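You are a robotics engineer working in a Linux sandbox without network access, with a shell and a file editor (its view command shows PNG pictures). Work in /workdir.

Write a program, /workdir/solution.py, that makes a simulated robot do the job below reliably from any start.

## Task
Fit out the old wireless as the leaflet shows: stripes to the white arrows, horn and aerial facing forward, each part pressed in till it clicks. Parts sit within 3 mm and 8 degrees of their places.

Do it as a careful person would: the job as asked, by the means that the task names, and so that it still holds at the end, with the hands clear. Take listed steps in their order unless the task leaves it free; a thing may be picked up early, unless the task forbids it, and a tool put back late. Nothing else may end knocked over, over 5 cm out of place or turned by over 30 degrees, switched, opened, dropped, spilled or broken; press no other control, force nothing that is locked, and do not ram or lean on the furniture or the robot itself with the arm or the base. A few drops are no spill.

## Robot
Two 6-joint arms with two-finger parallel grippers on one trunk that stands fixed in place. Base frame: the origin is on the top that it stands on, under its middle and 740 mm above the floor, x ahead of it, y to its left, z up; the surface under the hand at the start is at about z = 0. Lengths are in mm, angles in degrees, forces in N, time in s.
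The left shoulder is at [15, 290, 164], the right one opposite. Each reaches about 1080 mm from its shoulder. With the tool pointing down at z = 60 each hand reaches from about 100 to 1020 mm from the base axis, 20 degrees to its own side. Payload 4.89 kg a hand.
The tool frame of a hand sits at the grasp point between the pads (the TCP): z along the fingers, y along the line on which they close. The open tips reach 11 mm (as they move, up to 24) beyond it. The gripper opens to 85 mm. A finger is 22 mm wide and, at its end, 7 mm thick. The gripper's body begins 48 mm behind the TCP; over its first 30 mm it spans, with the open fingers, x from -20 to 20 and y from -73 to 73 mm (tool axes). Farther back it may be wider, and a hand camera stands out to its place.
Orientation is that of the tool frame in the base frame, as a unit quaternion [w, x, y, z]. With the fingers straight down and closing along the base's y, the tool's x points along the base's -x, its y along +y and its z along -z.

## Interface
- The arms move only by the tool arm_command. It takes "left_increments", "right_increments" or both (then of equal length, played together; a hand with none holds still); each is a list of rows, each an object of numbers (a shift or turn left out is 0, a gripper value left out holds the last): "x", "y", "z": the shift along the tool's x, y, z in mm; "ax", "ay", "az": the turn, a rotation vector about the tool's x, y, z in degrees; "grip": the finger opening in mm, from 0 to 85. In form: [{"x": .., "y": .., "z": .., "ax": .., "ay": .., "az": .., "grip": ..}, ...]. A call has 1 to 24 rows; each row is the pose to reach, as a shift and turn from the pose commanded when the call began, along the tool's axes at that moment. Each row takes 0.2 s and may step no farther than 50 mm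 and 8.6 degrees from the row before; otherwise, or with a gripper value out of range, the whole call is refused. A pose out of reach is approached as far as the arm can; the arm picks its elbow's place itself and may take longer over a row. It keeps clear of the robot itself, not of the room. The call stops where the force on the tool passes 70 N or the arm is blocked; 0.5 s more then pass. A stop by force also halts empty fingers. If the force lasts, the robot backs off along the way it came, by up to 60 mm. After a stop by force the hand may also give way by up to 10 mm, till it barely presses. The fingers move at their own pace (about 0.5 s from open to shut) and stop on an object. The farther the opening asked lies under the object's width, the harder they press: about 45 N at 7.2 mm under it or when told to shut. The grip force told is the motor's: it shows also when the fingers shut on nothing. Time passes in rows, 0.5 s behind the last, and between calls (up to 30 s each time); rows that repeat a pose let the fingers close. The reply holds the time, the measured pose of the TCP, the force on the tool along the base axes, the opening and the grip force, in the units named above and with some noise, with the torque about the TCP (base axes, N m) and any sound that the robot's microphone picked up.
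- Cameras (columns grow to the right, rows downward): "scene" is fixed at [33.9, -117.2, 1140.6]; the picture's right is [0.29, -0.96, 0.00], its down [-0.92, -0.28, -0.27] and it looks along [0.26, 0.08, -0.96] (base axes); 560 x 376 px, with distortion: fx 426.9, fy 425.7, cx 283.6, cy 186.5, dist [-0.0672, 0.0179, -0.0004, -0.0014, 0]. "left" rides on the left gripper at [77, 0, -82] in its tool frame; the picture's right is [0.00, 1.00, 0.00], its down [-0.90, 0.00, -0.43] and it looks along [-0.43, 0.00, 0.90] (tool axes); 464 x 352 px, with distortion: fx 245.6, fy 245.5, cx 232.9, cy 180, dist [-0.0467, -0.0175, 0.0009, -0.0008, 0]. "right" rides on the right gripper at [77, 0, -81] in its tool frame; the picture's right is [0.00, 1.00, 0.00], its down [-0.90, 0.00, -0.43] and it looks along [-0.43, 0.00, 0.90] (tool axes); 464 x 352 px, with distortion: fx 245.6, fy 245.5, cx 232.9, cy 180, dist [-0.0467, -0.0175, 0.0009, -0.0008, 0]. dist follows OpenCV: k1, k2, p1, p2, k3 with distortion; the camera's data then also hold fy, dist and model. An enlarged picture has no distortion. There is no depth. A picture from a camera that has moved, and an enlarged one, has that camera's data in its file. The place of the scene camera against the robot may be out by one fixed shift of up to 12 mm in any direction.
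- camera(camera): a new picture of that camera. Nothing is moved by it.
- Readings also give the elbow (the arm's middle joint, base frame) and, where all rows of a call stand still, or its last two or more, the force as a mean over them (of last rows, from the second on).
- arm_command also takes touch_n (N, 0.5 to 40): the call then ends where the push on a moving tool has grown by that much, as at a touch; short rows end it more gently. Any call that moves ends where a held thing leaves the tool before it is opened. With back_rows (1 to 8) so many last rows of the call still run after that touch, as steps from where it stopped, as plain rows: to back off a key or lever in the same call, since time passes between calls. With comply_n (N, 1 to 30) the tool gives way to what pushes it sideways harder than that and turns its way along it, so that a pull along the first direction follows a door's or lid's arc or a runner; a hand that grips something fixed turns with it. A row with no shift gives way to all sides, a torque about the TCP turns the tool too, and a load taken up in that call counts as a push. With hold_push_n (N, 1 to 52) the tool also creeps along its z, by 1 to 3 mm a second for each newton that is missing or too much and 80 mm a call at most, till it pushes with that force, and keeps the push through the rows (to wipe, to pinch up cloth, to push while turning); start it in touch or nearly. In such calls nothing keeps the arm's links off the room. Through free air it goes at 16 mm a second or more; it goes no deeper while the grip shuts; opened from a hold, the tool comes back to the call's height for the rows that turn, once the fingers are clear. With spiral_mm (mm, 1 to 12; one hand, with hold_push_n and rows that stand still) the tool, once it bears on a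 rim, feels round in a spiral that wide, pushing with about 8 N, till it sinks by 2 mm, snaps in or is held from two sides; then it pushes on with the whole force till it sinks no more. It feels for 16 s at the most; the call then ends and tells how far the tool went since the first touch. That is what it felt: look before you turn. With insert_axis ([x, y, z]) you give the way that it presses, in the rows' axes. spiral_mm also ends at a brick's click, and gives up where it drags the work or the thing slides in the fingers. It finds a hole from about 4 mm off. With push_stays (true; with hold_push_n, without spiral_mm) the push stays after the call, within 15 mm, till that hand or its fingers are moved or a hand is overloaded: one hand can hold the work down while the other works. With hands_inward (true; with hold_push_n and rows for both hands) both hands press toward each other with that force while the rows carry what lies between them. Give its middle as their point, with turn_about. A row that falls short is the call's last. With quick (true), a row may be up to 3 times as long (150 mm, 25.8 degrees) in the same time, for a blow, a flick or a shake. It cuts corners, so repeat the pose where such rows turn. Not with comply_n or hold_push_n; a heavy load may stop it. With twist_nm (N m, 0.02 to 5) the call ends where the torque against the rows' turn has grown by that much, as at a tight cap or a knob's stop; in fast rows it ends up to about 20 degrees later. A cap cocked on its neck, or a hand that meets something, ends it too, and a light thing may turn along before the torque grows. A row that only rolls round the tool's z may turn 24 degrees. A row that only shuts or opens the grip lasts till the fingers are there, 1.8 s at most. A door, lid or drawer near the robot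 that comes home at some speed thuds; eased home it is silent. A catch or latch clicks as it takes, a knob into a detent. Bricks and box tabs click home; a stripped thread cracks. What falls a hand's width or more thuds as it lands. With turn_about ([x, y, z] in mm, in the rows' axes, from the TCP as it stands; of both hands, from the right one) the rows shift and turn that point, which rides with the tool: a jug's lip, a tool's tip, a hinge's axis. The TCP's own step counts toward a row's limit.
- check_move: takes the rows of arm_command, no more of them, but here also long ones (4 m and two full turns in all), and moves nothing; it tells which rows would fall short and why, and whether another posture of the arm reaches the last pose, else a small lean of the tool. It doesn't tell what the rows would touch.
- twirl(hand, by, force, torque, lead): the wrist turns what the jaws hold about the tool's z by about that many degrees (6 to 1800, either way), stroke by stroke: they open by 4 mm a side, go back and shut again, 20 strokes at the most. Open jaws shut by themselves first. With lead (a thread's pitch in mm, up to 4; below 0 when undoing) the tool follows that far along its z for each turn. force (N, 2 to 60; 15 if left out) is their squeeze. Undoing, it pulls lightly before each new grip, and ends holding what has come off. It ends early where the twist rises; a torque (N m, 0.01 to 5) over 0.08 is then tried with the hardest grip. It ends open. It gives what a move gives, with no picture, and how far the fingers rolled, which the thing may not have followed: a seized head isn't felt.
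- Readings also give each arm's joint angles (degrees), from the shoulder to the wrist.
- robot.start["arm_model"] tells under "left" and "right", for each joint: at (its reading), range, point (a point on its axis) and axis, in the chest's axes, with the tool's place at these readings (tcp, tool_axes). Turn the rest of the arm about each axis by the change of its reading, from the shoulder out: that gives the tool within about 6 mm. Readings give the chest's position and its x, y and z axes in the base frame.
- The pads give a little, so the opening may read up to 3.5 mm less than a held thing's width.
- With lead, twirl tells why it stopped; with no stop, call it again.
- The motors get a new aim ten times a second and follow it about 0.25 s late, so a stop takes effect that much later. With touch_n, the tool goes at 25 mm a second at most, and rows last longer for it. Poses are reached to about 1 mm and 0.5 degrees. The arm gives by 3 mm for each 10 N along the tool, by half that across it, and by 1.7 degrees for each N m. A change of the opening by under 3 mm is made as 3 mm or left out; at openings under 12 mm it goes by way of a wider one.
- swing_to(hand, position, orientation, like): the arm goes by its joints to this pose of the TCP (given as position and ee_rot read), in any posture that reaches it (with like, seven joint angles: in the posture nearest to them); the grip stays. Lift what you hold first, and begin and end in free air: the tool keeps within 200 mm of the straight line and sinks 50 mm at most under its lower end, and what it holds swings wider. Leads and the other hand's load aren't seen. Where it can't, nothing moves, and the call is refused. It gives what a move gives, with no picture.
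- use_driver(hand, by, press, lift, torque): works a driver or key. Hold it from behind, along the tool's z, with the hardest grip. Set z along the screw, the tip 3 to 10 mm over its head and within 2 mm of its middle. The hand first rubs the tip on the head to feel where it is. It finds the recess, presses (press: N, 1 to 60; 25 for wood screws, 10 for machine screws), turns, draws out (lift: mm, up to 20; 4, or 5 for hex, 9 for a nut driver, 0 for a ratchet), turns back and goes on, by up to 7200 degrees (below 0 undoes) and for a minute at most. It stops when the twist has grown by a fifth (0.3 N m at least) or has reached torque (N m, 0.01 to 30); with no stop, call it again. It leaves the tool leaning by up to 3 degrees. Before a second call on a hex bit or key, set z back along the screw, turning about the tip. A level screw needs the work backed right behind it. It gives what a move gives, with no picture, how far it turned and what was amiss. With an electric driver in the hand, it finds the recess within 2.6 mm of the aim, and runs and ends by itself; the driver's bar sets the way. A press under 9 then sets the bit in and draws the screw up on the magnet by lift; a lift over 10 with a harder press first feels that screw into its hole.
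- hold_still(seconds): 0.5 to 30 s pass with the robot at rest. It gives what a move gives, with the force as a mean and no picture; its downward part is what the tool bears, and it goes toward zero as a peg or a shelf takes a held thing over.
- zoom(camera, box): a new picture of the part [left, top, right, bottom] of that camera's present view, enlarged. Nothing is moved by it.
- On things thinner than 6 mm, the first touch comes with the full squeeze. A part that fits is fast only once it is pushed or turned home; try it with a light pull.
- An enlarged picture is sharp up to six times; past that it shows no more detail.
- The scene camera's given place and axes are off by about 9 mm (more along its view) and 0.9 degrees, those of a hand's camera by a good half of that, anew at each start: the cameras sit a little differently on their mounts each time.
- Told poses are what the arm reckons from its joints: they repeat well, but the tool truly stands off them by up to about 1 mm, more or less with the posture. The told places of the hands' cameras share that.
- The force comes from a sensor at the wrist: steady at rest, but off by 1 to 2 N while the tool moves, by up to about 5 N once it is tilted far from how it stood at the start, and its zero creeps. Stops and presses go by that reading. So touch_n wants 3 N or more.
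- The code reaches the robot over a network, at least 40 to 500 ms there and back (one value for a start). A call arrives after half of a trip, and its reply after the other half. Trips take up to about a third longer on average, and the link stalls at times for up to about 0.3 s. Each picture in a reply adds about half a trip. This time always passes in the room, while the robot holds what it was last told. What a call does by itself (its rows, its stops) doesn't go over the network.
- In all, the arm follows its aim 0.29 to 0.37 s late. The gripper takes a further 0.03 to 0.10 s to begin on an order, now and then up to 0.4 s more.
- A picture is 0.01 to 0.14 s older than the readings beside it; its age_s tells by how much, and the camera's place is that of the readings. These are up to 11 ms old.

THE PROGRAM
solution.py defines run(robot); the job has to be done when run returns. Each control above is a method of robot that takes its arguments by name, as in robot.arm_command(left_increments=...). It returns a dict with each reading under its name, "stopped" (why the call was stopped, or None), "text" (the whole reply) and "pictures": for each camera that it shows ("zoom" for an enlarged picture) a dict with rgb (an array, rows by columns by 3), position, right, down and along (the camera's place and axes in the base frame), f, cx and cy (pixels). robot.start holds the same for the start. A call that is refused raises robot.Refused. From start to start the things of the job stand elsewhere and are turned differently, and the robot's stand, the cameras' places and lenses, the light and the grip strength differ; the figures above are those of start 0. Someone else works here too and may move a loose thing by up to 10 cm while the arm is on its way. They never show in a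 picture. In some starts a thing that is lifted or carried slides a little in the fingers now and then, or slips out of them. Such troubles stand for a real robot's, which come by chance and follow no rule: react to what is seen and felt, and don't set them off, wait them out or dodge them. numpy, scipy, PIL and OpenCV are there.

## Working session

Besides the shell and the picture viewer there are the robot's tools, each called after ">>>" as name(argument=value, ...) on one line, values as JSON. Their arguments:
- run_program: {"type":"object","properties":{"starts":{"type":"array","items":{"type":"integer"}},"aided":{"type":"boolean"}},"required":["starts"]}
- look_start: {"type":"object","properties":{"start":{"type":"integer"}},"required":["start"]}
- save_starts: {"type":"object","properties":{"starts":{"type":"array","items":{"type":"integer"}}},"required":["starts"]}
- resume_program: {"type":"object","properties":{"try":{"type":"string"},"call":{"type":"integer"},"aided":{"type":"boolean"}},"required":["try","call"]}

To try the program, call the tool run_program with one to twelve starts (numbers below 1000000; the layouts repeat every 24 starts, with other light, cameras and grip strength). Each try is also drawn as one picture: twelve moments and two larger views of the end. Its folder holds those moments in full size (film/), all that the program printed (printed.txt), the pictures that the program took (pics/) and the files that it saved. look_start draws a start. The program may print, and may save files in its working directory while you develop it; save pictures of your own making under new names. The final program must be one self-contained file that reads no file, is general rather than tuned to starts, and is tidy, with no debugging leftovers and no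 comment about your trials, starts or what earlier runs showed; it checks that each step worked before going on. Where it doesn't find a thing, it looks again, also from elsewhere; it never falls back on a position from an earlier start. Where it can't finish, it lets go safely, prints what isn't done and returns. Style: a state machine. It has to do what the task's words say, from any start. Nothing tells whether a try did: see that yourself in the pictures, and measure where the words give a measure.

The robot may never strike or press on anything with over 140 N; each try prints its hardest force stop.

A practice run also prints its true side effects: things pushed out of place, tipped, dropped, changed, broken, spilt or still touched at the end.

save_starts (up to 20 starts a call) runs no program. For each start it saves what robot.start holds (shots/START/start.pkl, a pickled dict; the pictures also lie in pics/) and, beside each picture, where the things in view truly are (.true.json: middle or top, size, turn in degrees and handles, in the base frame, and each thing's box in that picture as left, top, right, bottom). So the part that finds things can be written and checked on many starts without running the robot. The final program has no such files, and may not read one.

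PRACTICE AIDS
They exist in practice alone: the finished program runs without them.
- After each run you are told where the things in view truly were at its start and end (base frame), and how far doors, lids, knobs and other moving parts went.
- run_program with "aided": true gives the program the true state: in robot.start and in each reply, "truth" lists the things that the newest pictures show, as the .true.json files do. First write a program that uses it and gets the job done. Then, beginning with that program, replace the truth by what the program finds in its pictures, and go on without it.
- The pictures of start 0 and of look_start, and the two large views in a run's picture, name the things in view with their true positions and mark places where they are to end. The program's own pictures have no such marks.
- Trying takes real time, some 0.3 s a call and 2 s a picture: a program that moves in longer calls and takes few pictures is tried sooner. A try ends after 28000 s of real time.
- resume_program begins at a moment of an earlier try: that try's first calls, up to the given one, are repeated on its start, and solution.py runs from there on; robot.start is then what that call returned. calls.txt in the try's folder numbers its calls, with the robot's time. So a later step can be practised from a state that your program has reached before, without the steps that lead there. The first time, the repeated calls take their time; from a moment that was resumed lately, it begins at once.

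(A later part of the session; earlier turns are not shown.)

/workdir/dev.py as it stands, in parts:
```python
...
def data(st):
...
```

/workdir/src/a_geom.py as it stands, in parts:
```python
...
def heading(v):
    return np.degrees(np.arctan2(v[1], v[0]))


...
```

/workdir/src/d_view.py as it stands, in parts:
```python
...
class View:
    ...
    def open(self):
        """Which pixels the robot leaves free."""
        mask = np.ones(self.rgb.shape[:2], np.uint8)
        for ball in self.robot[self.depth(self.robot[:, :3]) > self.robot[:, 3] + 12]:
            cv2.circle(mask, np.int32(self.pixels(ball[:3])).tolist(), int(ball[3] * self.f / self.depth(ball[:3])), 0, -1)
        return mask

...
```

```bash
cd /workdir; cat src/f_set.py src/g_arm.py src/h_world.py
```

```text
# ---------------------------------------------------------------- the set's place and the cameras' mounts

def mark_template(scale, degrees, size):
    image = np.zeros((4 * size, 4 * size), np.uint8)
    centres = apply(turn(Z, degrees), np.c_[MARKS[:, :2], np.zeros(len(MARKS))])
    for (x, y, _), (_, _, a, b, t) in zip(centres, MARKS):
        box = (2 * size + 4 * scale * x, 2 * size + 4 * scale * y), (8 * scale * a, 8 * scale * b), t + degrees
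        cv2.fillConvexPoly(image, np.int32(cv2.boxPoints(box)), 255)
    return cv2.GaussianBlur(cv2.resize(image, (size, size), interpolation=cv2.INTER_AREA).astype(np.float32), (0, 0), 1.2)


def level_grid(low, high, z, step):
    xs, ys = np.meshgrid(np.arange(low[0], high[0], step), np.arange(low[1], high[1], step))
    return np.stack([xs, ys, np.full_like(xs, z, dtype=float)], -1)


def search_set(view):
    """The set's rough place from its bright marks on black, and how well they match."""
    grid = level_grid((-20, -400), (760, 440), SET_TOP, 2.0)
    pixels = view.pixels(grid)
    grey = cv2.GaussianBlur(view.rgb.max(2), (0, 0), max(0.6 * view.f / view.eye[2], 0.3))
    grey = np.where(view.shows(pixels), sample(grey, pixels), 255).astype(np.float32)
    ground = cv2.morphologyEx(grey, cv2.MORPH_OPEN, np.ones((5, 5)))
    dark = cv2.blur((ground < 0.75 * np.percentile(view.rgb.max(2), 70)).astype(np.float32), (9, 9)) > 0.8
    bright = cv2.GaussianBlur((np.clip((grey - ground) / (ground + 20), 0, 1) * dark).astype(np.float32), (0, 0), 1.2) + 0.01

    def match(scale, degrees):
        scores = cv2.matchTemplate(bright, mark_template(scale / 2, degrees, 160), cv2.TM_CCOEFF_NORMED)
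        _, best, _, (u, v) = cv2.minMaxLoc(scores)
        return best, scale, degrees, grid[v + 80, u + 80]

    _, _, rough, _ = max((match(1, a) for a in range(0, 360, 3)), key=lambda m: m[0])
    score, scale, degrees, at = max((match(s, rough + a) for s in np.arange(0.93, 1.08, 0.02) for a in (-2, -1, 0, 1, 2)), key=lambda m: m[0])
    return pose(turn(Z, degrees)[:3, :3], view.eye + (at - view.eye) / scale), score


def spot_marks(view, place, blockers=(), slack=2.0):
    """The marks seen near where they should be: their numbers and their middles in the picture."""
    grey, found = view.rgb.astype(np.float32).mean(2), []
    free = unhidden(view, apply(place, np.c_[MARKS[:, :2], np.full(len(MARKS), 1.0)]), blockers)
    for i in np.flatnonzero(free):
        x, y, a, b, t = MARKS[i]
        patch = apply(turn(Z, t), level_grid((-a - 2, -b - 2), (a + 2.01, b + 2.01), 0, 0.2))
        middle = np.array([x, y, 0])
        for _ in range(4):
            pixels = view.pixels(apply(place, patch + middle))
            values = sample(grey, pixels)
            rim = np.r_[values[0], values[-1], values[:, 0], values[:, -1]]
            low, high = np.median(rim), np.percentile(values, 97)
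            if high - low < 18 or not view.shows(pixels, 1).all():
                break
            weight = np.clip((values - low) / (high - low) - 0.25, 0, 0.5)
            middle = middle + (patch * weight[..., None]).sum((0, 1)) / weight.sum()
        else:
            if np.percentile(np.abs(rim - low), 95) < 0.27 * (high - low) and np.hypot(*(middle[:2] - (x, y))) < slack:
                found.append((i, *view.pixels(apply(place, middle))))
    return np.array(found).reshape(-1, 3)


def mark_errors(view, place, spots):
    """How far, in mm, the spotted marks lie from those of a set at this place."""
    points = apply(place, np.c_[MARKS[spots[:, 0].astype(int), :2], np.zeros(len(spots))])
    return (view.pixels(points) - spots[:, 1:]) * view.depth(points)[:, None] / view.f


def settle_set(views, place, blockers=(), sway=(20, 20, 20, 0.02, 0.02, 0.1), slack=3.0):
    """The set's place that fits the marks in these views, and the marks that agree with it."""
    start, spots = place, []
    for reach in (slack, 2.0, 1.2):
        spots = [spot_marks(view, place, blockers, reach) for view in views]
        if sum(map(len, spots)) < 3:
            break

        def errors(v):
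            return np.concatenate([mark_errors(view, start @ nudge(v), s).ravel() for view, s in zip(views, spots)] + [0.15 * v / sway])

        place = start @ nudge(least_squares(errors, np.zeros(6), loss="soft_l1", f_scale=0.25, x_scale=sway).x)
    return place, [s[np.linalg.norm(mark_errors(view, place, s), axis=1) < 0.8] for view, s in zip(views, spots)]


def solve_mounts(sights, hands, place):
    """Sets the cameras' mounts from (view, spots) pairs taken in several postures, and gives the set's place."""
    def state(v):
        for k, hand in enumerate(hands):
            hand.mount = nudge(v[6 * k + 6:6 * k + 12])
        return shift(*v[:3]) @ place @ nudge(np.r_[0, 0, 0, v[3:6]])

    def errors(v):
        where, wobbles = state(v), v[6 + 6 * len(hands):].reshape(-1, 6)
        rows = [np.r_[(where[2, 3] - SET_TOP) / 0.5, where[:2, 2] / 0.002], (v[6:6 + 6 * len(hands)].reshape(-1, 6) / (6, 6, 10, 0.015, 0.015, 0.015)).ravel(),
                (wobbles / (0.6, 0.6, 0.6, 0.0012, 0.0012, 0.0012)).ravel()]
        for (view, spots), wobble in zip(sights, wobbles):
            view.set_mount(view.hand.mount @ nudge(wobble))
            rows.append(mark_errors(view, where, spots).ravel() / 0.25)
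        return np.concatenate(rows)

    count = 1 + len(hands) + len(sights)
    place = state(least_squares(errors, np.zeros(6 * count), x_scale=[1, 1, 1, 0.003, 0.003, 0.003] * count).x)
    for view, _ in sights:
        view.set_mount(view.hand.mount)
    return place


def flat_set(place):
    return shift(place[0, 3], place[1, 3], SET_TOP) @ turn(Z, heading(place[:3, 0]))


def white_balance(views, place):
    """Gains for red, green and blue that make the set's black top neutral."""
    points = apply(place, level_grid((-150, -85), (150, 30), 0, 3.0).reshape(-1, 3))
    logs = np.log(np.concatenate([sample(cv2.blur(v.rgb, (5, 5)), v.pixels(points[unhidden(v, points, ())])[None])[0] for v in views]) + 1.0)
    return np.exp(-np.median(logs - logs.mean(1, keepdims=True), 0)).astype(np.float32)


# ---------------------------------------------------------------- the arms
# Joint vectors hold the six moving joints in degrees; functions take whole stacks of them.

UPPER_ARM, FOREARM, SHOULDER_OUT, WRIST_OUT, WRIST_AHEAD, HAND = 425.0, 392.0, 138.0, 134.0, 100.0, 242.0
CAMERA = frame((-0.43, 0, 0.903), (-0.903, 0, -0.43), (77, 0, -81.5))


def tip_reach(width):
    """How far the finger tips lie beyond the TCP at this opening."""
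    return np.sqrt(57.15 ** 2 - (width / 2 - 5.35) ** 2) - 32.6


def hand_balls(width):
    """The gripper as balls (x, y, z, radius) in the tool frame; the first PAD_BALLS are the fingers' ends."""
    y, z = width / 2, tip_reach(width)
    ends = [(x, y + 3.5, z - back, 3.9) for x in (-7.7, 0, 7.7) for back in (3.3, 10, 17, 24, 31)]
    ends += [(0, y + 8, z - back, 6) for back in (12, 21, 30)]
    links = [(x, y + out, z - back, 11) for x in (-6, 6) for out, back in ((8, 44), (23, 49))]
    links += [(0, (y + 25) * (1 - s) + 62 * s, (z - 52) * (1 - s) - 80 * s, 15) for s in (0.35, 0.7, 1)]
    links += [(x, y / 2 + 9, z / 2 - 66, 10) for x in (-10, 10)] + [(0, 14, -66, 19), (0, 24, -86, 23)]
    body = [(0, 0, -66, 19), (0, 0, -120, 43), (0, 0, -150, 43), (50, 0, -118, 14), (79, 0, -97, 27)]
    ends, links = np.array(ends), np.array(links)
    return np.concatenate([ends, ends * (1, -1, 1, 1), links, links * (1, -1, 1, 1), body])


PAD_BALLS = 36


def place_balls(poses, balls):
    """Balls given in one frame, carried to each of a stack of poses."""
    centres = np.einsum("nij,kj->nki", poses[:, :3, :3], balls[:, :3]) + poses[:, None, :3, 3]
    return np.concatenate([centres, np.broadcast_to(balls[:, 3:], centres.shape[:2] + (1,))], -1)


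def ball_gap(a, b):
    """The least gap between stacks of balls (n, k, 4) and (n or 1, m, 4)."""
    p, q = a[..., :3], b[..., :3]
    square = (p * p).sum(-1)[:, :, None] + (q * q).sum(-1)[:, None] - 2 * p @ q.transpose(0, 2, 1)
    return (np.sqrt(np.maximum(square, 0)) - a[:, :, None, 3] - b[:, None, :, 3]).min((1, 2))


class Arm:
    """Kinematics of one arm in its elbow-up, wrist-forward posture."""

    def __init__(self, name, start):
        model = start["arm_model"][name]
        self.side = -1.0 if name == "left" else 1.0
        self.base = np.asarray(start["chest position"], float) + model["point"][0]
        self.range = np.delete(np.array(model["range"], float), 2, 0) + (4, -4)
        self.range[4] = (24, 156)

    def _plane(self, j1):
        h = self.side * np.radians(j1)
        return np.stack([np.cos(h), np.sin(h), 0 * h], -1), np.stack([-np.sin(h), np.cos(h), 0 * h], -1)

    def _chain(self, q):
        ahead, across = self._plane(q[:, 0])
        j2, j4, j5, j6, j7 = np.radians(q[:, 1:].T)[..., None]
        elbow = self.base + UPPER_ARM * (np.sin(j2) * ahead + np.cos(j2) * Z)
        wrist = elbow + FOREARM * (np.sin(j2 + j4) * ahead + np.cos(j2 + j4) * Z)
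        axis = np.cos(j2 + j4 - j5) * ahead - np.sin(j2 + j4 - j5) * Z
        out = self.side * across
        z = np.cos(j6) * out + np.sin(j6) * np.cross(across, axis)
        x = -np.cos(j7) * axis - self.side * np.sin(j7) * np.cross(z, axis)
        return out, elbow, wrist, axis, x, z

    def tools(self, q):
        out, _, wrist, axis, x, z = self._chain(np.atleast_2d(q))
        t = np.tile(np.eye(4), (len(x), 1, 1))
        t[:, :3] = np.stack([x, np.cross(z, x), z, wrist + WRIST_OUT * out + WRIST_AHEAD * axis + HAND * z], -1)
        return t

    def joints(self, tools):
        """Joint vectors for a stack of tool poses, and which of them can be reached."""
        tools = np.reshape(tools, (-1, 4, 4))
        x, z = tools[:, :3, 0], tools[:, :3, 2]
        centre = tools[:, :3, 3] - HAND * z - self.base
        radius = np.hypot(centre[:, 0], centre[:, 1])
        j1 = wrap(np.degrees(self.side * np.arctan2(centre[:, 1], centre[:, 0]) - np.arcsin(WRIST_OUT / np.maximum(radius, WRIST_OUT))))
        ahead, across = self._plane(j1)
        axis = unit(np.cross(z, across))
        wrist = centre - WRIST_AHEAD * axis
        a, b = (wrist * ahead).sum(1), wrist[:, 2]
        j4 = np.arccos(np.clip((a * a + b * b - UPPER_ARM ** 2 - FOREARM ** 2) / (2 * UPPER_ARM * FOREARM), -1, 1))
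        j2 = np.arctan2(a, b) - np.arctan2(FOREARM * np.sin(j4), UPPER_ARM + FOREARM * np.cos(j4))
        j5 = j2 + j4 - np.arctan2(-axis[:, 2], (axis * ahead).sum(1))
        j6 = np.arccos(np.clip(self.side * (z * across).sum(1), -1, 1))
        j7 = np.arctan2(-self.side * (x * np.cross(z, axis)).sum(1), -(x * axis).sum(1))
        q = np.column_stack([j1, *np.degrees([j2, j4, j5, j6, j7])])
        q[:, 3] = wrap(q[:, 3] - 100) + 100
        return q, self.allows(q) & (radius > WRIST_OUT + 35)

    def allows(self, q):
        return ((q >= self.range[:, 0]) & (q <= self.range[:, 1])).all(-1) & (q[..., 2] > 18)

    def link_balls(self, q):
        """The links as three stacks of balls: shoulder and upper arm, forearm, wrist."""
        out, elbow, wrist, axis, _, z = self._chain(np.atleast_2d(q))
        centre = wrist + WRIST_OUT * out + WRIST_AHEAD * axis
        upper = [(self.base + o * out, 63) for o in (30, 75, 118, 158)] + [(elbow + o * out, 62) for o in (25, 85, 145)]
        upper += [(self.base + (elbow - self.base) * s + SHOULDER_OUT * out, 54) for s in np.linspace(0.14, 0.86, 7)]
        fore = [(elbow + (wrist - elbow) * s + 7 * out, 46) for s in np.linspace(0.15, 0.88, 7)]
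        hand = [(wrist + o * out, 48) for o in (-5, 65, WRIST_OUT)] + [(centre - o * axis, 48) for o in (120, 50, 0)]
        hand += [(centre + o * z, 46) for o in (-22, 45)]
        return [np.stack([np.c_[p, np.full(len(p), r)] for p, r in group], 1) for group in (upper, fore, hand)]

    def column(self):
        return np.array([(*self.base[:2], z, r) for z, r in ((20, 80), (70, 70), (120, 66), (170, 68))], float)


# ---------------------------------------------------------------- what stands where, and ways between

TRAVEL_GAP = 18.0
JOINT_MM = np.array([7.0, 8.0, 6.5, 4.5, 4.5, 1.6])
MAST = np.array([(-0.25 * (z - 100), 0, z, 24) for z in range(100, 900, 30)]
                + [(x, 0, 80, 36) for x in range(-100, 71, 28)] + [(0, 0, 25, 55)], float)


class Hand:
    """One arm as last read, with its camera's mount and the part it holds (at pose hold in the tool frame)."""

    def __init__(self, name, start):
        self.name, self.arm, self.mount = name, Arm(name, start), np.eye(4)
        self.gains = np.ones(3, np.float32)
        self.other = self.load = self.hold = None

    def read(self, reply):
        w, x, y, z = reply[self.name + "_ee_rot"]
        self.tool = pose(Rotation.from_quat([x, y, z, w]).as_matrix(), reply[self.name + "_position"])
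        self.q = np.delete(np.array(reply[self.name + "_joint angles"], float), 2)
        self.width = float(np.clip(reply[self.name + "_width"], 0, 85))
        self.squeeze = reply[self.name + "_finger_force"]
        self.force = np.array(reply[self.name + "_wrist_force"], float)

    def end_balls(self):
        """The gripper and its load as balls in the tool frame."""
        balls = hand_balls(self.width)
        if self.load:
            balls = np.concatenate([balls, place_balls(self.hold[None], self.load.balls)[0]])
        return balls

    def balls(self, q=None, ends=None):
        q = self.q if q is None else q
        ends = place_balls(self.arm.tools(q), self.end_balls() if ends is None else ends)
        return np.concatenate([ends, *self.arm.link_balls(q), self.arm.column()[None]], 1)[0]


class World:
    def __init__(self):
        self.things = []
        self.dice = np.random.default_rng(0)

    def standing(self, skip=()):
        return [(t.shape, t.place) for t in self.things if t.place is not None and t not in skip]

    def room(self, balls, skip=()):
        """The least gap from each of a stack of ball sets to the table and the things on it."""
        least = (balls[..., 2] - balls[..., 3]).min(1)
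        low, high = (balls[..., :3] - balls[..., 3:]).min(1), (balls[..., :3] + balls[..., 3:]).max(1)
        for shape, place in self.standing(skip):
            corners = apply(place, shape.corners)
            near = ((low < corners.max(0) + 30) & (high > corners.min(0) - 30)).all(1)
            if near.any():
                least[near] = np.minimum(least[near], shape.gap(place, balls[near]))
        return np.minimum(least, 30.0)

    def arm_room(self, hand, q, ends, others):
        """The least gap that the links keep from everything, and the gripper from the robot, less a reserve."""
        upper, fore, wrist = hand.arm.link_balls(q)
        ends = place_balls(hand.arm.tools(q), ends)
        fixed = np.concatenate([MAST, others])[None]
        own = np.concatenate([upper, np.broadcast_to(hand.arm.column(), (len(upper), 4, 4))], 1)
        return np.min([self.room(np.concatenate([fore, wrist], 1)) - 6, self.room(upper[:, :4]) + 4,
                       ball_gap(np.concatenate([upper, fore, wrist, ends], 1), fixed) - 6,
                       ball_gap(np.concatenate([wrist[:, 2:], ends], 1), own) - 6,
                       ball_gap(ends, fore) + 4], 0)

    def clearance(self, hand, q, others, ends=None):
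        q, ends = np.atleast_2d(q), hand.end_balls() if ends is None else ends
        return np.minimum(self.room(place_balls(hand.arm.tools(q), ends)), self.arm_room(hand, q, ends, others))

    def route(self, hand, goal):
        """Joint vectors that lead from where the hand is to the goal in free air, or None."""
        arm, others, ends = hand.arm, hand.other.balls(), np.array([hand.q, goal])
        tips = arm.tools(ends)
        tight = np.minimum(self.clearance(hand, ends, others) - 1.5, TRAVEL_GAP)

        def free(q):
            tools = arm.tools(q)
            away = np.array([np.add(*(np.array(gap(tools, tip)) * [[1], [1.5]])) for tip in tips])
            need = np.minimum((tight[:, None] + 0.2 * away).min(0), TRAVEL_GAP)
            at = tools[:, :3, 3]
            return (self.clearance(hand, q, others) >= need) & (((at > (60, -720, 0)) & (at < (760, 720, 680))).all(1) | (away.min(0) < 120))

        def passable(a, b):
            return free(np.linspace(a, b, int(np.abs(b - a) @ JOINT_MM / 22) + 3)).all()

        if passable(*ends):
            return [goal]
        lifted = [shift(z=up) @ tip @ shift(z=-back) for tip in tips for up, back in ((50, 0), (0, 50), (110, 0), (60, 60), (190, 0))]
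        q, ok = arm.joints(np.array(lifted))
        nodes = np.concatenate([ends, q[ok]])
        for spread in (0.4, 0.8, 1.3):
            share = self.dice.random((120, 1))
            q = ends[0] * (1 - share) + ends[1] * share + self.dice.normal(0, spread, (120, 6)) * (25, 18, 25, 25, 20, 40) - (0, 6, 8, 8, 0, 0)
            q = q[arm.allows(q)]
            nodes = np.concatenate([nodes, q[free(q)][:22]])
            cost = np.linalg.norm((nodes[:, None] - nodes) * JOINT_MM, axis=-1) + 120
            checked = set()
            while len(checked) < 260:
                before = dijkstra(cost, indices=0, return_predecessors=True)[1]
                if before[1] < 0:
                    break
                path = [1]
                while path[0]:
                    path.insert(0, before[path[0]])
                for i, j in zip(path, path[1:]):
                    if (i, j) not in checked:
                        checked.add((i, j))
                        if not passable(nodes[i], nodes[j]):
                            cost[i, j] = cost[j, i] = 0
                            break
                else:
                    return list(nodes[path[1:]])
        return None
```

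```bash
cd /workdir; cat src/i_rig.py src/j_calib.py body.py rec.py dev.py offline.py build.py t19.py
```

```text
# ---------------------------------------------------------------- driving the robot

DOWN = pose(np.diag([-1.0, 1.0, -1.0]))
RESTS = [(320, 70, 400), (330, 35, 400), (400, 0, 400), (400, -35, 400)]
OUTLOOKS = slant(np.r_[0, np.tile(np.arange(0, 360, 30), 3)], np.r_[0, np.repeat((18, 34, 50), 12)])
ATTITUDES = np.array([turn(Z, yaw) @ DOWN @ turn(Y, pitch) for yaw in range(0, 360, 20) for pitch in (25, 0, -20)])


class Setback(Exception):
    """A step did not work as it should."""


class Rig:
    """The robot's calls, in terms of poses and views."""

    def __init__(self, robot, world):
        self.robot, self.world = robot, world
        self.hands = [Hand(name, robot.start) for name in ("left", "right")]
        self.hands[0].other, self.hands[1].other = self.hands[::-1]
        self.read(robot.start)

    def read(self, reply):
        for hand in self.hands:
            hand.read(reply)
        return reply

    def command(self, hand, rows, **options):
        return self.read(self.robot.arm_command(**{hand.name + "_increments": rows}, **options))

    def wait(self, seconds=0.5):
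        return self.read(self.robot.hold_still(seconds=seconds))

    def grip(self, hand, width):
        return self.command(hand, [{"grip": float(np.clip(width, 0, 85))}])

    def play(self, hand, tools, **options):
        """Runs through these tool poses and comes to rest; gives the reason for a stop, if any."""
        base = hand.tool
        for first in range(0, len(tools), 24):
            steps = inv(base) @ np.array(tools[first:first + 24])
            numbers = np.c_[steps[:, :3, 3], Rotation.from_matrix(steps[:, :3, :3]).as_rotvec(degrees=True)]
            reply = self.command(hand, [dict(zip(("x", "y", "z", "ax", "ay", "az"), map(float, row))) for row in numbers], **options)
            if reply["stopped"]:
                return reply["stopped"]
            base = base @ steps[-1]
        for _ in range(6):
            before = hand.tool
            if max(gap(before, base)) < 1.2:
                break
            self.wait()
            if max(gap(before, hand.tool)) < 0.4:
                break
        return None

    def glide(self, hand, goal, step=20.0, **options):
        """Moves in a straight line, by step mm a row at most."""
        far, wide = gap(hand.tool, goal)
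        count = int(max(far / step, wide / min(step / 2, 7))) + 1
        return self.play(hand, [blend(hand.tool, goal, (k + 1) / count) for k in range(count)] + [goal], **options)

    def follow(self, hand, path):
        """Moves along joint-space legs, easing into each corner."""
        tools, begin = [], hand.q
        error = hand.tool @ inv(hand.arm.tools(begin)[0])
        for end in path:
            line = np.linspace(begin, end, 60)
            poses = error @ hand.arm.tools(line)
            far, wide = gap(poses[1:], poses[:-1])
            effort = np.r_[0, np.cumsum(np.max([far / 40, wide / 7.5, np.abs(end - begin).max() / 59 / 9 + 0 * far], 0) + 1e-6)]
            marks = np.r_[np.linspace(0, effort[-1], int(effort[-1]) + 2)[1:]]
            marks = np.r_[marks[:-1], marks[-1] - 0.3 * marks[0], marks[-1], marks[-1]]
            tools += list(error @ hand.arm.tools(begin + np.interp(marks, effort, np.linspace(0, 1, 60))[:, None] * (end - begin)))
            begin = end
        return self.play(hand, tools)

    def rest_postures(self, hand):
        tools = [shift(*(hand.arm.base * (1, 1, 0) + radius * slant(-hand.arm.side * bearing, 90) + z * Z)) @ turn(Z, -hand.arm.side * bearing) @ DOWN
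                 for radius, bearing, z in RESTS]
        return hand.arm.joints(np.array(tools))[0]

    def others_at_rest(self, hand):
        """The balls of the other arm in each posture that it can be sent to, or as it is while it holds something."""
        other = hand.other
        return [other.balls()] + [other.balls(q) for q in self.rest_postures(other)]

    def make_way(self, hand, postures):
        """Sends the other arm to rest if it is near any of these postures of the hand."""
        other, mine = hand.other, np.concatenate([hand.balls(q) for q in postures])[None]
        if ball_gap(mine, other.balls()[None])[0] > 32:
            return
        self.send_to_rest(other, mine)

    def send_to_rest(self, hand, keep_from):
        rests = self.rest_postures(hand)
        gaps = np.array([ball_gap(keep_from, hand.balls(q)[None])[0] for q in rests])
        for k in np.argsort(np.abs(rests - hand.q) @ JOINT_MM - 60 * np.minimum(gaps, 45)):
            path = self.world.route(hand, rests[k])
            if path:
                return self.follow(hand, path)
        return None

    def travel(self, hand, goal, then=(), alone=False):
        """Brings the tool to the goal through free air; then lists the tool poses that it will go on to."""
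        q, ok = hand.arm.joints(np.array([goal, *then]))
        if not ok[0]:
            raise Setback("out of reach")
        if not alone:
            self.make_way(hand, q)
        for attempt in range(3):
            far, wide = gap(hand.tool, goal)
            if far < 4 and wide < 2:
                return
            path = self.world.route(hand, q[0])
            if path:
                load = hand.load
                stop = self.follow(hand, path)
                if load and not self.holds(hand):
                    raise Setback("the part slipped out")
                if stop:
                    self.glide(hand, shift(z=15) @ hand.tool, 6, touch_n=20)
            elif attempt == 0 and not alone:
                self.send_to_rest(hand.other, np.concatenate([hand.balls(p) for p in np.linspace(hand.q, q[0], 4)])[None])
        if gap(hand.tool, goal)[0] > 8:
            raise Setback("no way there")

    def holds(self, hand):
        return hand.squeeze > 8 and hand.width > hand.load.thinnest

    def look(self, hand, target=None, radius=0.0):
        """A picture from the hand's camera as it stands, enlarged to a ball round the target."""
        camera, box = hand.tool @ CAMERA @ hand.mount, None
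        if target is not None:
            x, y, z = apply(inv(camera), target)
            half = np.clip(245.6 * radius * np.linalg.norm([x, y, z]) / max(z, 1) ** 2, 30, 176) * np.array([464 / 352, 1])
            middle = np.clip(np.array([x, y]) * 245.6 / max(z, 1) + (232, 179), half, (464, 352) - half)
            box = [float(v) for v in np.r_[middle - half, middle + half]] if half[1] < 165 else None
        reply = self.robot.zoom(camera=hand.name, box=box) if box else self.robot.camera(camera=hand.name)
        robot = np.concatenate([h.balls(ends=hand_balls(h.width) + (0, 0, 0, 1.5)) for h in self.hands] + [MAST])
        return View(reply["pictures"]["zoom" if box else hand.name], hand, robot)

    def framed(self, hand, cameras, target, radius):
        """Which camera poses have the ball round the target in the picture and clear of the fingers."""
        local = apply(np.eye(4), np.einsum("nji,nj->ni", cameras[:, :3, :3], target - cameras[:, :3, 3]))
        size = np.degrees(np.arcsin(np.minimum(radius / np.linalg.norm(local, axis=1), 1)))
        inside = (np.degrees(np.arctan2(np.abs(local[:, :2]), local[:, 2:])) + size[:, None] < (42, 35)).all(1)
        fingers = place_balls(inv(CAMERA)[None], hand.end_balls())[0]
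        fingers = fingers[fingers[:, 2] > 35]
        apart = angle(local[:, None], fingers[:, :3]) - np.degrees(np.arcsin(fingers[:, 3] / np.linalg.norm(fingers[:, :3], axis=1)))
        return inside & (apart.min(1) > size)

    def seek_view(self, hands, target, radius, distance, worth, core=None):
        """Goes to the free camera pose that is worth most for the way there, and takes a picture of the target."""
        target, options = np.asarray(target, float), []
        eyes = np.concatenate([target + OUTLOOKS * distance * s for s in (1, 1.25, 1.55)])
        cameras = np.repeat((ATTITUDES @ CAMERA)[None], len(eyes), 0)
        cameras[..., :3, 3] = eyes[:, None]
        cameras = cameras.reshape(-1, 4, 4)
        for hand in hands:
            q, ok = hand.arm.joints(cameras @ inv(CAMERA))
            ok[ok] = self.framed(hand, cameras[ok], target, core or radius)
            value = worth(cameras[ok]) - np.abs(q[ok] - hand.q) @ JOINT_MM / 3000 - 0.6 * (np.linalg.norm(cameras[ok, :3, 3] - target, axis=1) / distance - 1)
            options += [(v, hand, posture) for v, posture in zip(value, q[ok])]
        options.sort(key=lambda option: -option[0])
        for first in range(0, min(len(options), 1200), 60):
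            good = []
            for hand in hands:
                mine = [(v, q) for v, h, q in options[first:first + 60] if h is hand]
                if mine:
                    postures = np.array([q for _, q in mine])
                    free = [self.world.clearance(hand, postures, others) > TRAVEL_GAP + 2 for others in self.others_at_rest(hand)[:2]]
                    good += [(v - 0.25 * (not now), hand, q) for (v, q), now, later in zip(mine, *free) if now or later]
            for _, hand, q in sorted(good, key=lambda option: -option[0])[:3]:
                try:
                    self.travel(hand, hand.arm.tools(q)[0])
                except Setback:
                    continue
                return self.look(hand, target, radius)
        raise Setback("no place to look from")


def novelty(views, target):
    """Rates camera poses by how far they differ from these views in bearing on the target and in attitude."""
    def worth(cameras):
        value = np.ones(len(cameras))
        for view in views:
            sight = angle(cameras[:, :3, 3] - target, view.eye - target)
            value = np.minimum(value, np.minimum(sight, 50) / 75 + np.minimum(gap(cameras, view.place)[1], 90) / 270)
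        return 2.5 * value - 0.03 * np.maximum(angle(cameras[:, :3, 3] - target, Z) - 35, 0)
    return worth


def overhead(views, target):
    """Rates camera poses that look steeply down on the target, and from elsewhere than these views."""
    def worth(cameras):
        value = -angle(cameras[:, :3, 3] - target, Z) / 30
        for view in views:
            value -= 2 * np.maximum(1 - angle(cameras[:, :3, 3] - target, view.eye - target) / 28, 0)
        return value
    return worth


def locate_set(rig, blockers=()):
    """Searches for the set from above and gives its place."""
    views = []
    for target in ((310, 20, SET_TOP), (310, 120, SET_TOP), (310, -80, SET_TOP), (310, 20, SET_TOP), (400, 20, SET_TOP)):
        views.append(rig.seek_view([h for h in rig.hands if not h.load], target, 290, 380, overhead(views, target), core=120))
        rough, score = search_set(views[-1])
        place, spots = settle_set(views[-1:], rough, blockers, slack=4.0)
        if score > 0.22 and len(spots[0]) >= 12:
            return flat_set(place)
    raise Setback("the set is not to be seen")


def calibrate(rig, place):
    """Measures how both cameras sit on their mounts from the marks on the set; gives the set's exact place."""
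    sights, middle = [], place[:3, 3]
    for hand in rig.hands:
        views, good = [], 0
        while good < 6 and len(views) < 10:
            def worth(cameras, side=(-1) ** len(views)):
                sideways = side * (unit(middle - cameras[:, :3, 3]) * cameras[:, :3, 0]).sum(1)
                return novelty(views, middle)(cameras) + 1.5 * np.minimum(sideways, 0.35)

            views.append(rig.seek_view([hand], middle, 140, 290, worth, core=75))
            seen, spots = settle_set(views[-1:], place, slack=4.0)
            if len(spots[0]) < 25:
                seen, spots = settle_set(views[-1:], search_set(views[-1])[0], slack=4.0)
            if len(spots[0]) >= 20 and gap(seen, place)[1] < 8:
                sights.append((views[-1], spots[0]))
                good += 1
                if good <= 2:
                    place = flat_set(solve_mounts(sights, rig.hands, place))
        if good < 3:
            raise Setback("the set's marks cannot be made out")
        hand.gains = white_balance([view for view, _ in sights if view.hand is hand], place)
    return flat_set(solve_mounts(sights, rig.hands, place))
def run(robot):
    import pickle
    world=World(); rig=Rig(robot,world)
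    unseen=Thing('unseen',Shape([block('other',(120,520),(-560,560),(0,212))],8.0),np.eye(4))
    leaf=Thing('leaflet',leaflet_shape(620),np.eye(4))
    world.things+=[unseen,leaf]
    S=locate_set(rig); print('set',S[:3,3].round(1),heading(S[:,0]).round(2),REC.t)
    S=calibrate(rig,S); print('set',S[:3,3].round(1),heading(S[:,0]).round(2),REC.t)
    for h in rig.hands: print(h.mount[:3,3].round(1),Rotation.from_matrix(h.mount[:3,:3]).as_rotvec(degrees=True).round(2))
    out={'set':S,'survey':[],'close':[]}
    def pack(v): return dict(rgb=v.rgb,f=v.f,centre=v.centre,place=v.place,robot=v.robot,hand=v.hand.name)
    truth={}
    orig=REC._put
    def put(name,kw,r):
        for t in r.get('truth') or []:
            if 'centre' in t: truth[(t['name'],tuple(round(c/12) for c in t['centre']))]=t
        orig(name,kw,r)
    REC._put=put
    for hand in rig.hands:
        s=-hand.arm.side; cells=[np.array([x,s*y,25.]) for x,y in((240,240),(440,220),(440,430),(240,430))]
        V=[[] for c in cells]
        for k in range(2):
            for c,vs in list(zip(cells,V))[::1-2*k]:
                vs.append(rig.seek_view(rig.hands,c,150,380,overhead(vs,c),core=100)); out['survey'].append(pack(vs[-1]))
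    print('survey',REC.t)
    things=[]
    for t in truth.values():
        if not any(t['name']==u['name'] and np.linalg.norm(np.subtract(t['centre'],u['centre']))<15 for u in things): things.append(t)
    out['truth']=things
    unseen.shape=Shape([block('other',(120,700),(-560,560),(0,115))],8.0)
    for t in things:
        if t['name'] in('frame aerial','loudspeaker horn'):
            world.things.append(Thing('x',Shape([block('other',(-55,55),(-55,55),(0,t['foot_top_z'][1]))],4.0),shift(*t['centre'][:2])))
        if t['name']=='leaflet': leaf.shape=leaflet_shape(245); leaf.place=shift(y=t['centre'][1])
    for t in sorted(things,key=lambda t:t['centre'][1]):
        if any(k in t['name'] for k in('valve','coil','knob','horn','aerial')) and 'board' not in t['name']:
            c=np.array(t['centre'],float); vs=[]; r=max(t['size'])*.62+8
            for k in range(3):
                try: vs.append(rig.seek_view(rig.hands,c,r,200+r*.6,novelty(vs,c) if k else overhead(vs,c)))
                except Setback as e: print(t['name'],e)
            out['close'].append((t,[pack(v) for v in vs]))
    pickle.dump(out,open('data.pkl','wb'))
import pickle as _pk, time as _tm, traceback as _tb
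class _Rec:
    def __init__(s,robot):
        s._r=robot; s.start=robot.start; s.Refused=robot.Refused; s._f=open('calls.pkl','wb'); s._put('start',{},robot.start); s.n=0; s.t=robot.start.get('time_s',0)
    def _put(s,name,kw,r):
        r=dict(r); r['pictures']={k:dict(v,rgb=cv2.imencode('.png',v['rgb'])[1].tobytes()) for k,v in r.get('pictures',{}).items()}
        _pk.dump((name,kw,r),s._f); s._f.flush()
    def __getattr__(s,name):
        def call(**kw):
            r=getattr(s._r,name)(**kw); s.n+=1; s.t=r.get('time_s',s.t); s._put(name,kw,r)
            if r.get('stopped'): print(f'   [{s.n} {s.t}] stop:',r['stopped'][:130])
            for l in r['text'].split('\n'):
                if l.startswith('heard'): print(f'   [{s.n} {s.t}]',l)
            return r
        return call
_run=run
def run(robot):
    global REC
    REC=_Rec(robot); t=_tm.process_time()
    try: _run(REC)
    finally: print('cpu',round(_tm.process_time()-t,1))
import glob,pickle,sys,os,time
HERE=os.path.dirname(os.path.abspath(__file__))
for _f in sorted(glob.glob(HERE+'/src/*.py')): exec(compile(open(_f).read(),_f,'exec'))
from mont import mont
np.set_printoptions(suppress=True,precision=2,linewidth=160)
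def draw(view,things,scale=2,crop=None,colour=(0,255,0),blockers=()):
    im=cv2.resize(view.rgb,None,fx=scale,fy=scale,interpolation=cv2.INTER_CUBIC); all_=[]
    for shape,place in things:
        o=outline(view,shape,place,blockers); uv=view.pixels(o[0])
        for u in (uv+.5)*scale-.5: cv2.circle(im,tuple(np.rint(u).astype(int).tolist()),1,colour,-1)
        all_.append(view.pixels(apply(place,shape.corners)))
    if crop:
        a=np.concatenate(all_)*scale; c=(a.min(0)+a.max(0))/2; r=(a.max(0)-a.min(0)).max()*.58
        M=np.float32([[crop/2/r,0,-(c[0]-r)*crop/2/r],[0,crop/2/r,-(c[1]-r)*crop/2/r]]); im=cv2.warpAffine(im,M,(crop,crop),flags=cv2.INTER_LINEAR)
    return im
def calls(folder):
    out=[]
    with open(folder+'/calls.pkl','rb') as f:
        while True:
            try: out.append(pickle.load(f))
            except EOFError: return out
from types import SimpleNamespace as NS
def decode(p): return dict(p,rgb=cv2.imdecode(np.frombuffer(p['rgb'],np.uint8),1))
def unpack(d):
    T=d['place']; return View(dict(rgb=d['rgb'],f=d['f'],cx=d['centre'][0]+.5,cy=d['centre'][1]+.5,along=T[:3,2],down=T[:3,1],position=T[:3,3]),NS(name=d['hand'],mount=np.eye(4),gains=d['gains']),d['robot'])
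def data(st):
    f=glob.glob(HERE+f'/runs/00[78]_start{st}')[0]; D=pickle.load(open(f+'/data.pkl','rb'))
    if 'gains' not in D:
        C=[(kw['camera'],decode(list(r['pictures'].values())[0])) for n,kw,r in calls(f) if n in('zoom','camera')][1:13]
        D['gains']={h:white_balance([View(p,NS(mount=np.eye(4),gains=np.ones(3,np.float32)),np.zeros((0,4))) for c,p in C if c==h][:5],D['set']) for h in('left','right')}
        for v in D['survey']+[v for t,vs in D['close'] for v in vs]: v['gains']=D['gains'][v['hand']]
        pickle.dump(D,open(f+'/data.pkl','wb'))
    return D
# kinematic stand-in for the robot: blank pictures, exact moves
from dev import *
class Fake:
    class Refused(Exception): pass
    def __init__(s,st):
        s.start=pickle.load(open(f'shots/{st}/start.pkl','rb')); s.r=dict(s.start); s.r['pictures']={}; s.h={n:Hand(n,s.start) for n in('left','right')}; s.t=0;s.n=0
        for h in s.h.values(): h.read(s.start)
    def reply(s):
        for n,h in s.h.items():
            x,y,z,w=Rotation.from_matrix(h.tool[:3,:3]).as_quat(); s.r[n+'_ee_rot']=[w,x,y,z]; s.r[n+'_position']=list(h.tool[:3,3]); s.r[n+'_joint angles']=list(np.insert(h.arm.joints(h.tool)[0][0],2,0)); s.r[n+'_width']=h.width
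        s.r['time_s']=s.t; s.n+=1; return dict(s.r)
    def arm_command(s,**kw):
        for n,h in s.h.items():
            rows=kw.get(n+'_increments')
            if not rows: continue
            assert len(rows)<=24; P=[np.eye(4)]+[nudge(np.array([r.get(k,0) for k in('x','y','z','ax','ay','az')])*[1,1,1,*[np.pi/180]*3]) for r in rows]
            for a,b in zip(P,P[1:]): g=gap(a,b); assert g[0]<50 and g[1]<8.6,g
            h.tool=h.tool@P[-1]; h.width=rows[-1].get('grip',h.width); s.t+=.2*len(rows)+.8
        return s.reply()
    def hold_still(s,seconds): s.t+=seconds; return s.reply()
    def camera(s,camera):
        T=s.h[camera].tool@CAMERA; return dict(pictures={camera:dict(s.start['pictures'][camera],position=T[:3,3],along=T[:3,2],down=T[:3,1])})
    def zoom(s,camera,box): assert min(box)>=0 and box[2]<=464 and box[3]<=352,box; return dict(pictures={'zoom':s.camera(camera)['pictures'][camera]})
if __name__=='__main__':
  for st in(1,6):
    robot=Fake(st); world=World(); rig=Rig(robot,world)
    world.things+=[Thing('unseen',Shape([block('other',(120,520),(-560,560),(0,212))],8.0),np.eye(4)),Thing('leaflet',leaflet_shape(620),np.eye(4))]
    c=np.array([310,20,72.]); t=time.time()
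    v=rig.seek_view(rig.hands,c,290,380,overhead([],c),core=120); print(v.hand.name,v.eye,robot.t,time.time()-t)
    for h in rig.hands:
        vs=[]
        for k in range(6):
            t=time.time(); vs.append(rig.seek_view([h],c,150,290,novelty(vs,c),core=110)); v=vs[-1]; print(h.name,v.eye,h.q.round(),apply(inv(v.place),c).round(),round(robot.t),round(time.time()-t,1))
    for hand in rig.hands:
        s=-hand.arm.side; cells=[np.array([x,s*y,25.]) for x,y in((240,240),(440,220),(440,430),(240,430))]
        V=[[] for c in cells]
        for k in range(2):
            for c,vs in list(zip(cells,V))[::1-2*k]:
                t=time.time(); vs.append(rig.seek_view(rig.hands,c,150,380,overhead(vs,c),core=100)); v=vs[-1]; print(v.hand.name,c,v.eye,round(robot.t),round(time.time()-t,1))
import glob,sys
src=''.join(open(f).read() for f in sorted(glob.glob('src/*.py')))
for extra in sys.argv[1:]: src+='\n\n'+open(extra).read()
open('solution.py','w').write(src); compile(src,'solution.py','exec'); print(len(src.split('\n')),'lines')
from dev import *
from t13 import key
from t18 import NM,LAB
def test(st):
    D=data(st); V=[unpack(v) for v in D['survey']]; W=World(); B=list_boards(); P=list_parts(); o=[]
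    W.things=[Thing('set',set_shape(),D['set']),Thing('leaflet',leaflet_shape(245),shift(y=[t for t in D['truth'] if t['name']=='leaflet'][0]['centre'][1]))]+B+P
    t0=time.time(); search_boards(V,B,W)
    for b in B:
        t=[t for t in D['truth'] if t['name']==b.name][0]; o.append(f"{b.name[0]}b "+('none' if b.place is None else f"{np.linalg.norm(b.place[:2,3]-t['centre'][:2]):.1f} {wrap(heading(b.place[:,0])-t['yaw']):.1f}"))
    done=set()
    for p in sorted(P,key=lambda p:('horn','aerial','coil','valve','knob').index(p.kind)-.5*(p.name=='output valve')):
        if p.name in done: continue
        done.add(p.name); F=search(p,V,W); tr=[(T,t) for (t,vs),(T,q) in zip(D['close'],LAB[st]) if NM[key(t)]==p.name]
        same=[x for x in P if x.name==p.name]; r=[]; kept=[]
        for T,q in F:
            c=apply(T,p.shape.middle)
            if any(np.linalg.norm(c-k)<20 for k in kept): continue
            kept.append(c); d=[np.linalg.norm(c-t['centre']) for _,t in tr]; k=np.argmin(d); a=angle(T[:3,2],tr[k][0][:3,2]) if p.kind!='knob' else gap(T,tr[k][0])[1]
            if len(kept)<=len(same): same[len(kept)-1].place=T
            if len(kept)<=len(same)+1: r.append(f"{q:.2f}"+(f"({d[k]:.0f},{a:.0f})" if d[k]<25 else 'X'))
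        o.append(p.name[:3]+' '+' '.join(r))
    return f"{st} {time.time()-t0:.0f}s "+' | '.join(o)
if __name__=='__main__':
    from multiprocessing import Pool
    for r in Pool(2).imap(test,list(map(int,sys.argv[1:]))): print(r,flush=True)
```

```bash
cd /workdir; cat mont.py; ls shots/0 shots/0/pics runs; python - <<'E'
import json
d=json.load(open('shots/0/pics/000_scene.true.json'))
for t in (d if isinstance(d,list) else d.get('things',d)): print(t)
E
```

```text
import sys
from PIL import Image
def mont(files,out,cols=2,scale=1,rot=0):
    ims=[Image.open(f).convert('RGB') if isinstance(f,str) else Image.fromarray(f) for f in files]
    if rot: ims=[i.rotate(rot,expand=True) for i in ims]
    ims=[i.resize((int(i.width*scale),int(i.height*scale)),Image.LANCZOS) for i in ims]
    w=max(i.width for i in ims);h=max(i.height for i in ims)
    rows=(len(ims)+cols-1)//cols
    M=Image.new('RGB',(w*cols,h*rows))
    for k,i in enumerate(ims): M.paste(i,((k%cols)*w,(k//cols)*h))
    M.save(out)
if __name__=='__main__':
    mont(sys.argv[5:],sys.argv[1],int(sys.argv[2]),float(sys.argv[3]),int(sys.argv[4]))
runs:
002_start0
003_start0
004_start0
004_start2
005_start2
006_start1
007_start0
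007_start1
008_start10
008_start11
008_start2
008_start3
008_start4
008_start5
008_start6
008_start7
008_start8
008_start9

shots/0:
pics
start.pkl

shots/0/pics:
000_left.json
000_left.png
000_left.true.json
000_right.json
000_right.png
000_right.true.json
000_scene.json
000_scene.png
000_scene.true.json
{'name': 'wireless set', 'centre': [353.0, 71.0, 47.0], 'size': [336.0, 194.0, 94.0], 'yaw': 81.0, 'tilt': 0, 'foot_top_z': [0.0, 94.0], 'box': [187, 112, 331, 229]}
{'name': 'radio valve', 'centre': [478.0, 288.0, 22.0], 'size': [35.0, 35.0, 95.0], 'yaw': 59.0, 'tilt': 102, 'foot_top_z': [-11.0, 56.0], 'box': [187, 99, 213, 123]}
{'name': 'radio valve', 'centre': [388.0, 437.0, 27.0], 'size': [35.0, 35.0, 95.0], 'yaw': -26.0, 'tilt': 86, 'foot_top_z': [4.0, 51.0], 'box': [124, 116, 157, 133]}
{'name': 'radio valve', 'centre': [232.0, 433.0, 27.0], 'size': [35.0, 35.0, 95.0], 'yaw': 101.0, 'tilt': 86, 'foot_top_z': [4.0, 51.0], 'box': [113, 160, 129, 191]}
{'name': 'output valve', 'centre': [302.0, 401.0, 27.0], 'size': [35.0, 35.0, 95.0], 'yaw': -39.0, 'tilt': 86, 'foot_top_z': [4.0, 51.0], 'box': [126, 145, 157, 166]}
{'name': 'plug-in coil', 'centre': [395.0, -142.0, 20.0], 'size': [48.0, 16.0, 73.0], 'yaw': 22.0, 'tilt': 91, 'foot_top_z': [11.0, 28.0], 'box': [327, 168, 355, 186]}
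{'name': 'plug-in coil', 'centre': [330.0, -325.0, 55.0], 'size': [56.0, 16.0, 81.0], 'yaw': -90.0, 'tilt': 0, 'foot_top_z': [14.0, 95.0], 'box': [395, 209, 419, 223]}
{'name': 'plug-in coil', 'centre': [330.0, -175.0, 58.0], 'size': [64.0, 16.0, 89.0], 'yaw': -90.0, 'tilt': 0, 'foot_top_z': [14.0, 103.0], 'box': [337, 192, 363, 208]}
{'name': 'small knob', 'centre': [290.0, -236.0, 23.0], 'size': [32.0, 32.0, 22.0], 'yaw': -3.0, 'tilt': 0, 'foot_top_z': [12.0, 34.0], 'box': [359, 218, 372, 231]}
{'name': 'large tuning knob', 'centre': [181.0, -324.0, 20.0], 'size': [44.0, 44.0, 22.0], 'yaw': 120.0, 'tilt': 28, 'foot_top_z': [-4.0, 44.0], 'box': [380, 264, 398, 283]}
{'name': 'small knob', 'centre': [218.0, -160.0, 23.0], 'size': [32.0, 32.0, 22.0], 'yaw': -106.0, 'tilt': 0, 'foot_top_z': [12.0, 34.0], 'box': [324, 237, 337, 250]}
{'name': 'loudspeaker horn', 'centre': [345.0, 306.0, 34.0], 'size': [84.0, 78.0, 170.0], 'yaw': -89.0, 'tilt': 79, 'foot_top_z': [-37.0, 105.0], 'box': [160, 118, 190, 181]}
{'name': 'frame aerial', 'centre': [430.0, -250.0, 110.0], 'size': [96.0, 22.0, 188.0], 'yaw': -70.0, 'tilt': 0, 'foot_top_z': [16.0, 204.0], 'box': [375, 152, 415, 179]}
{'name': 'blue t-shirt', 'centre': [602.0, 96.0, 32.0], 'corners': [[673.0, -4.0, 4.0], [703.0, 45.0, 4.0], [555.0, 213.0, 8.0], [503.0, 140.0, 2.0]], 'top_z': 111.0, 'own_corners': [[681.0, 100.0, 1.0], [609.0, 92.0, 1.0], [553.0, 194.0, 1.0], [657.0, 19.0, 1.0]], 'lies_open': 0.2, 'neck': [518.0, 118.0, 5.0], 'box': [235, 60, 318, 121]}
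{'name': 'leaflet', 'centre': [596.0, -266.0, 133.0], 'size': [420.0, 193.0, 265.0], 'yaw': -88.0, 'tilt': 0, 'foot_top_z': [0.0, 265.0], 'box': [320, 39, 484, 175]}
{'name': 'coil board', 'centre': [330.0, -250.0, 18.0], 'size': [230.0, 280.0, 36.0], 'yaw': -90.0, 'tilt': 0, 'foot_top_z': [0.0, 36.0], 'box': [318, 154, 426, 276]}
```

View /workdir/start0/pics/000_scene.png

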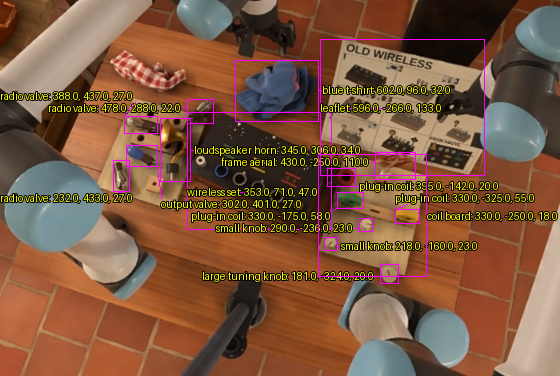

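```bash
cd /workdir; cat t13.py t18.py | head -80; python - <<'E'
from dev import *
s=pickle.load(open('shots/0/start.pkl','rb'))
print(s['arm_model']['left']['range'], s['arm_model']['right']['range'])
for st in range(12):
    D=data(st); print(st,D['set'][:2,3].round(),round(heading(D['set'][:,0])),[(t['name'][:9],t['centre'],t.get('top_z') or t.get('foot_top_z')) for t in D['truth'] if not any(k in t['name'] for k in('valve','coil','knob','horn','aerial','leaflet','wireless'))])
E
```

```text
from dev import *
SH={'radio valve':valve_shape('steel'),'output valve':valve_shape('blue'),48:coil_shape('red',24),56:coil_shape('yellow',28),64:coil_shape('green',32),'small knob':knob_shape(16),'large tuning knob':knob_shape(22),'loudspeaker horn':horn_shape(),'frame aerial':aerial_shape()}
def key(t): return int(t['size'][0]) if 'coil' in t['name'] else t['name']
def label(st):
    D=data(st); out=[]
    for t,vs in D['close']:
        V=[unpack(v) for v in vs]; sh=SH[key(t)]; c=np.array(t['centre']); H=[]
        tilt=t['tilt']
        if tilt<3: H=[turn(Z,t['yaw'])]
        else:
            for a in range(0,360,12):
                if 'valve' in t['name']: H.append(frame(slant(a,tilt),Z)); continue
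                z=slant(a,tilt); h=slant(t['yaw'],90); n=np.cross(Z,h); x=np.cross(n,z)
                if 'coil' in t['name']: H.append(frame(z,Z)); continue
                if np.linalg.norm(x)<.05: continue
                x=unit(x)*np.sign(x@h); H.append(frame(z,np.cross(z,x)))
                if 'horn' in t['name']: H+= [frame(z,Z),frame(z,np.cross(z,Z)),frame(z,-np.cross(z,Z))]
        H=[shift(*c)@R@shift(*-sh.middle) for R in H]
        sway=(4,4,4,20,20,.01 if 'valve' in t['name'] else 20)
        R=[fit(sh,T,V[:1],reaches=(8,3),sway=sway) for T in H] if len(H)>1 else [(H[0],1)]
        R.sort(key=lambda r:-r[1]); R=[fit(sh,T,V,reaches=(5,3,1.5),sway=sway) for T,_ in R[:3]]
        T,q=max(R,key=lambda r:r[1]); out.append((T,q))
        print(st,str(key(t))[:12],c,apply(T,sh.middle)-c,'tilt',tilt,round(angle(T[:3,2],Z)),'q',round(q,2),flush=True)
    return out
if __name__=='__main__':
    from multiprocessing import Pool
    t=time.time(); L=Pool(2).map(label,range(12),1); pickle.dump(L,open('labels.pkl','wb')); print(time.time()-t)
from dev import *
from t13 import key,SH
LAB=pickle.load(open('labels.pkl','rb'))
NM={'radio valve':'radio valve','output valve':'output valve',48:'red coil',56:'yellow coil',64:'green coil','small knob':'small knob','large tuning knob':'large knob','loudspeaker horn':'horn','frame aerial':'aerial'}
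if __name__=='__main__':
  P={p.name:p for p in list_parts()}
  for st in map(int,sys.argv[1:]):
    D=data(st); V=[unpack(v) for v in D['survey']]; S={}; o=[]
    for (t,vs),(T,q) in zip(D['close'],LAB[st]):
        p=P[NM[key(t)]]
        if p.key not in S: S[p.key]=spot_keys(V,p.key,(110,-560,10),(700,580,60 if p.kind=='knob' else 170))
        d=np.linalg.norm(S[p.key]-apply(T,p.key[1]),axis=1); k=d.argmin(); o.append(f"{p.name[:3]}{p.name[-2]} #{k}/{len(d)} {d[k]:.0f}")
    print(st,' | '.join(o))
[[-170.0, 170.0], [-95.0, 112.0], [0.0, 0.0], [2.0, 164.0], [-66.0, 273.0], [-170.0, 170.0], [-175.0, 175.0]] [[-170.0, 170.0], [-95.0, 112.0], [0.0, 0.0], [2.0, 164.0], [-66.0, 273.0], [-170.0, 170.0], [-175.0, 175.0]]
0 [352.  71.] 81 [('blue t-sh', [602.0, 96.0, 32.0], 111.0), ('checked n', [548.0, 484.0, 25.0], 73.0)]
1 [329. -40.] -92 [('checked n', [548.0, 384.0, 25.0], 73.0), ('blue t-sh', [602.0, -5.0, 32.0], 111.0), ('red tea t', [663.0, 621.0, -54.0], 70.0)]
2 [318.  62.] -88 [('blue t-sh', [602.0, 96.0, 32.0], 111.0), ('checked n', [551.0, 484.0, 23.0], 70.0)]
3 [297.  59.] 10 [('blue t-sh', [602.0, 96.0, 32.0], 111.0), ('checked n', [548.0, 484.0, 25.0], 73.0)]
4 [268.  85.] 166 [('blue t-sh', [602.0, 96.0, 32.0], 111.0), ('checked n', [549.0, 484.0, 24.0], 73.0)]
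5 [293. -42.] 90 [('checked n', [548.0, 384.0, 25.0], 73.0), ('blue t-sh', [602.0, -4.0, 32.0], 111.0), ('copper ja', [530.0, 860.0, 165.0], [120.0, 210.0])]
6 [262.  64.] -28 [('blue t-sh', [602.0, 96.0, 32.0], 111.0), ('checked n', [548.0, 485.0, 25.0], 73.0)]
7 [267.  54.] -176 [('checked n', [548.0, 485.0, 25.0], 73.0), ('blue t-sh', [602.0, 96.0, 32.0], 111.0)]
8 [266.  -9.] -7 [('checked n', [548.0, 384.0, 25.0], 73.0), ('blue t-sh', [602.0, -4.0, 32.0], 111.0)]
9 [274.  57.] -6 [('blue t-sh', [602.0, 95.0, 32.0], 111.0), ('checked n', [555.0, 484.0, 24.0], 70.0)]
10 [324.  60.] -93 [('blue t-sh', [602.0, 96.0, 32.0], 111.0), ('checked n', [548.0, 484.0, 25.0], 73.0)]
11 [283.  20.] 3 [('checked n', [550.0, 434.0, 23.0], 69.0), ('blue t-sh', [602.0, 46.0, 32.0], 111.0)]
```

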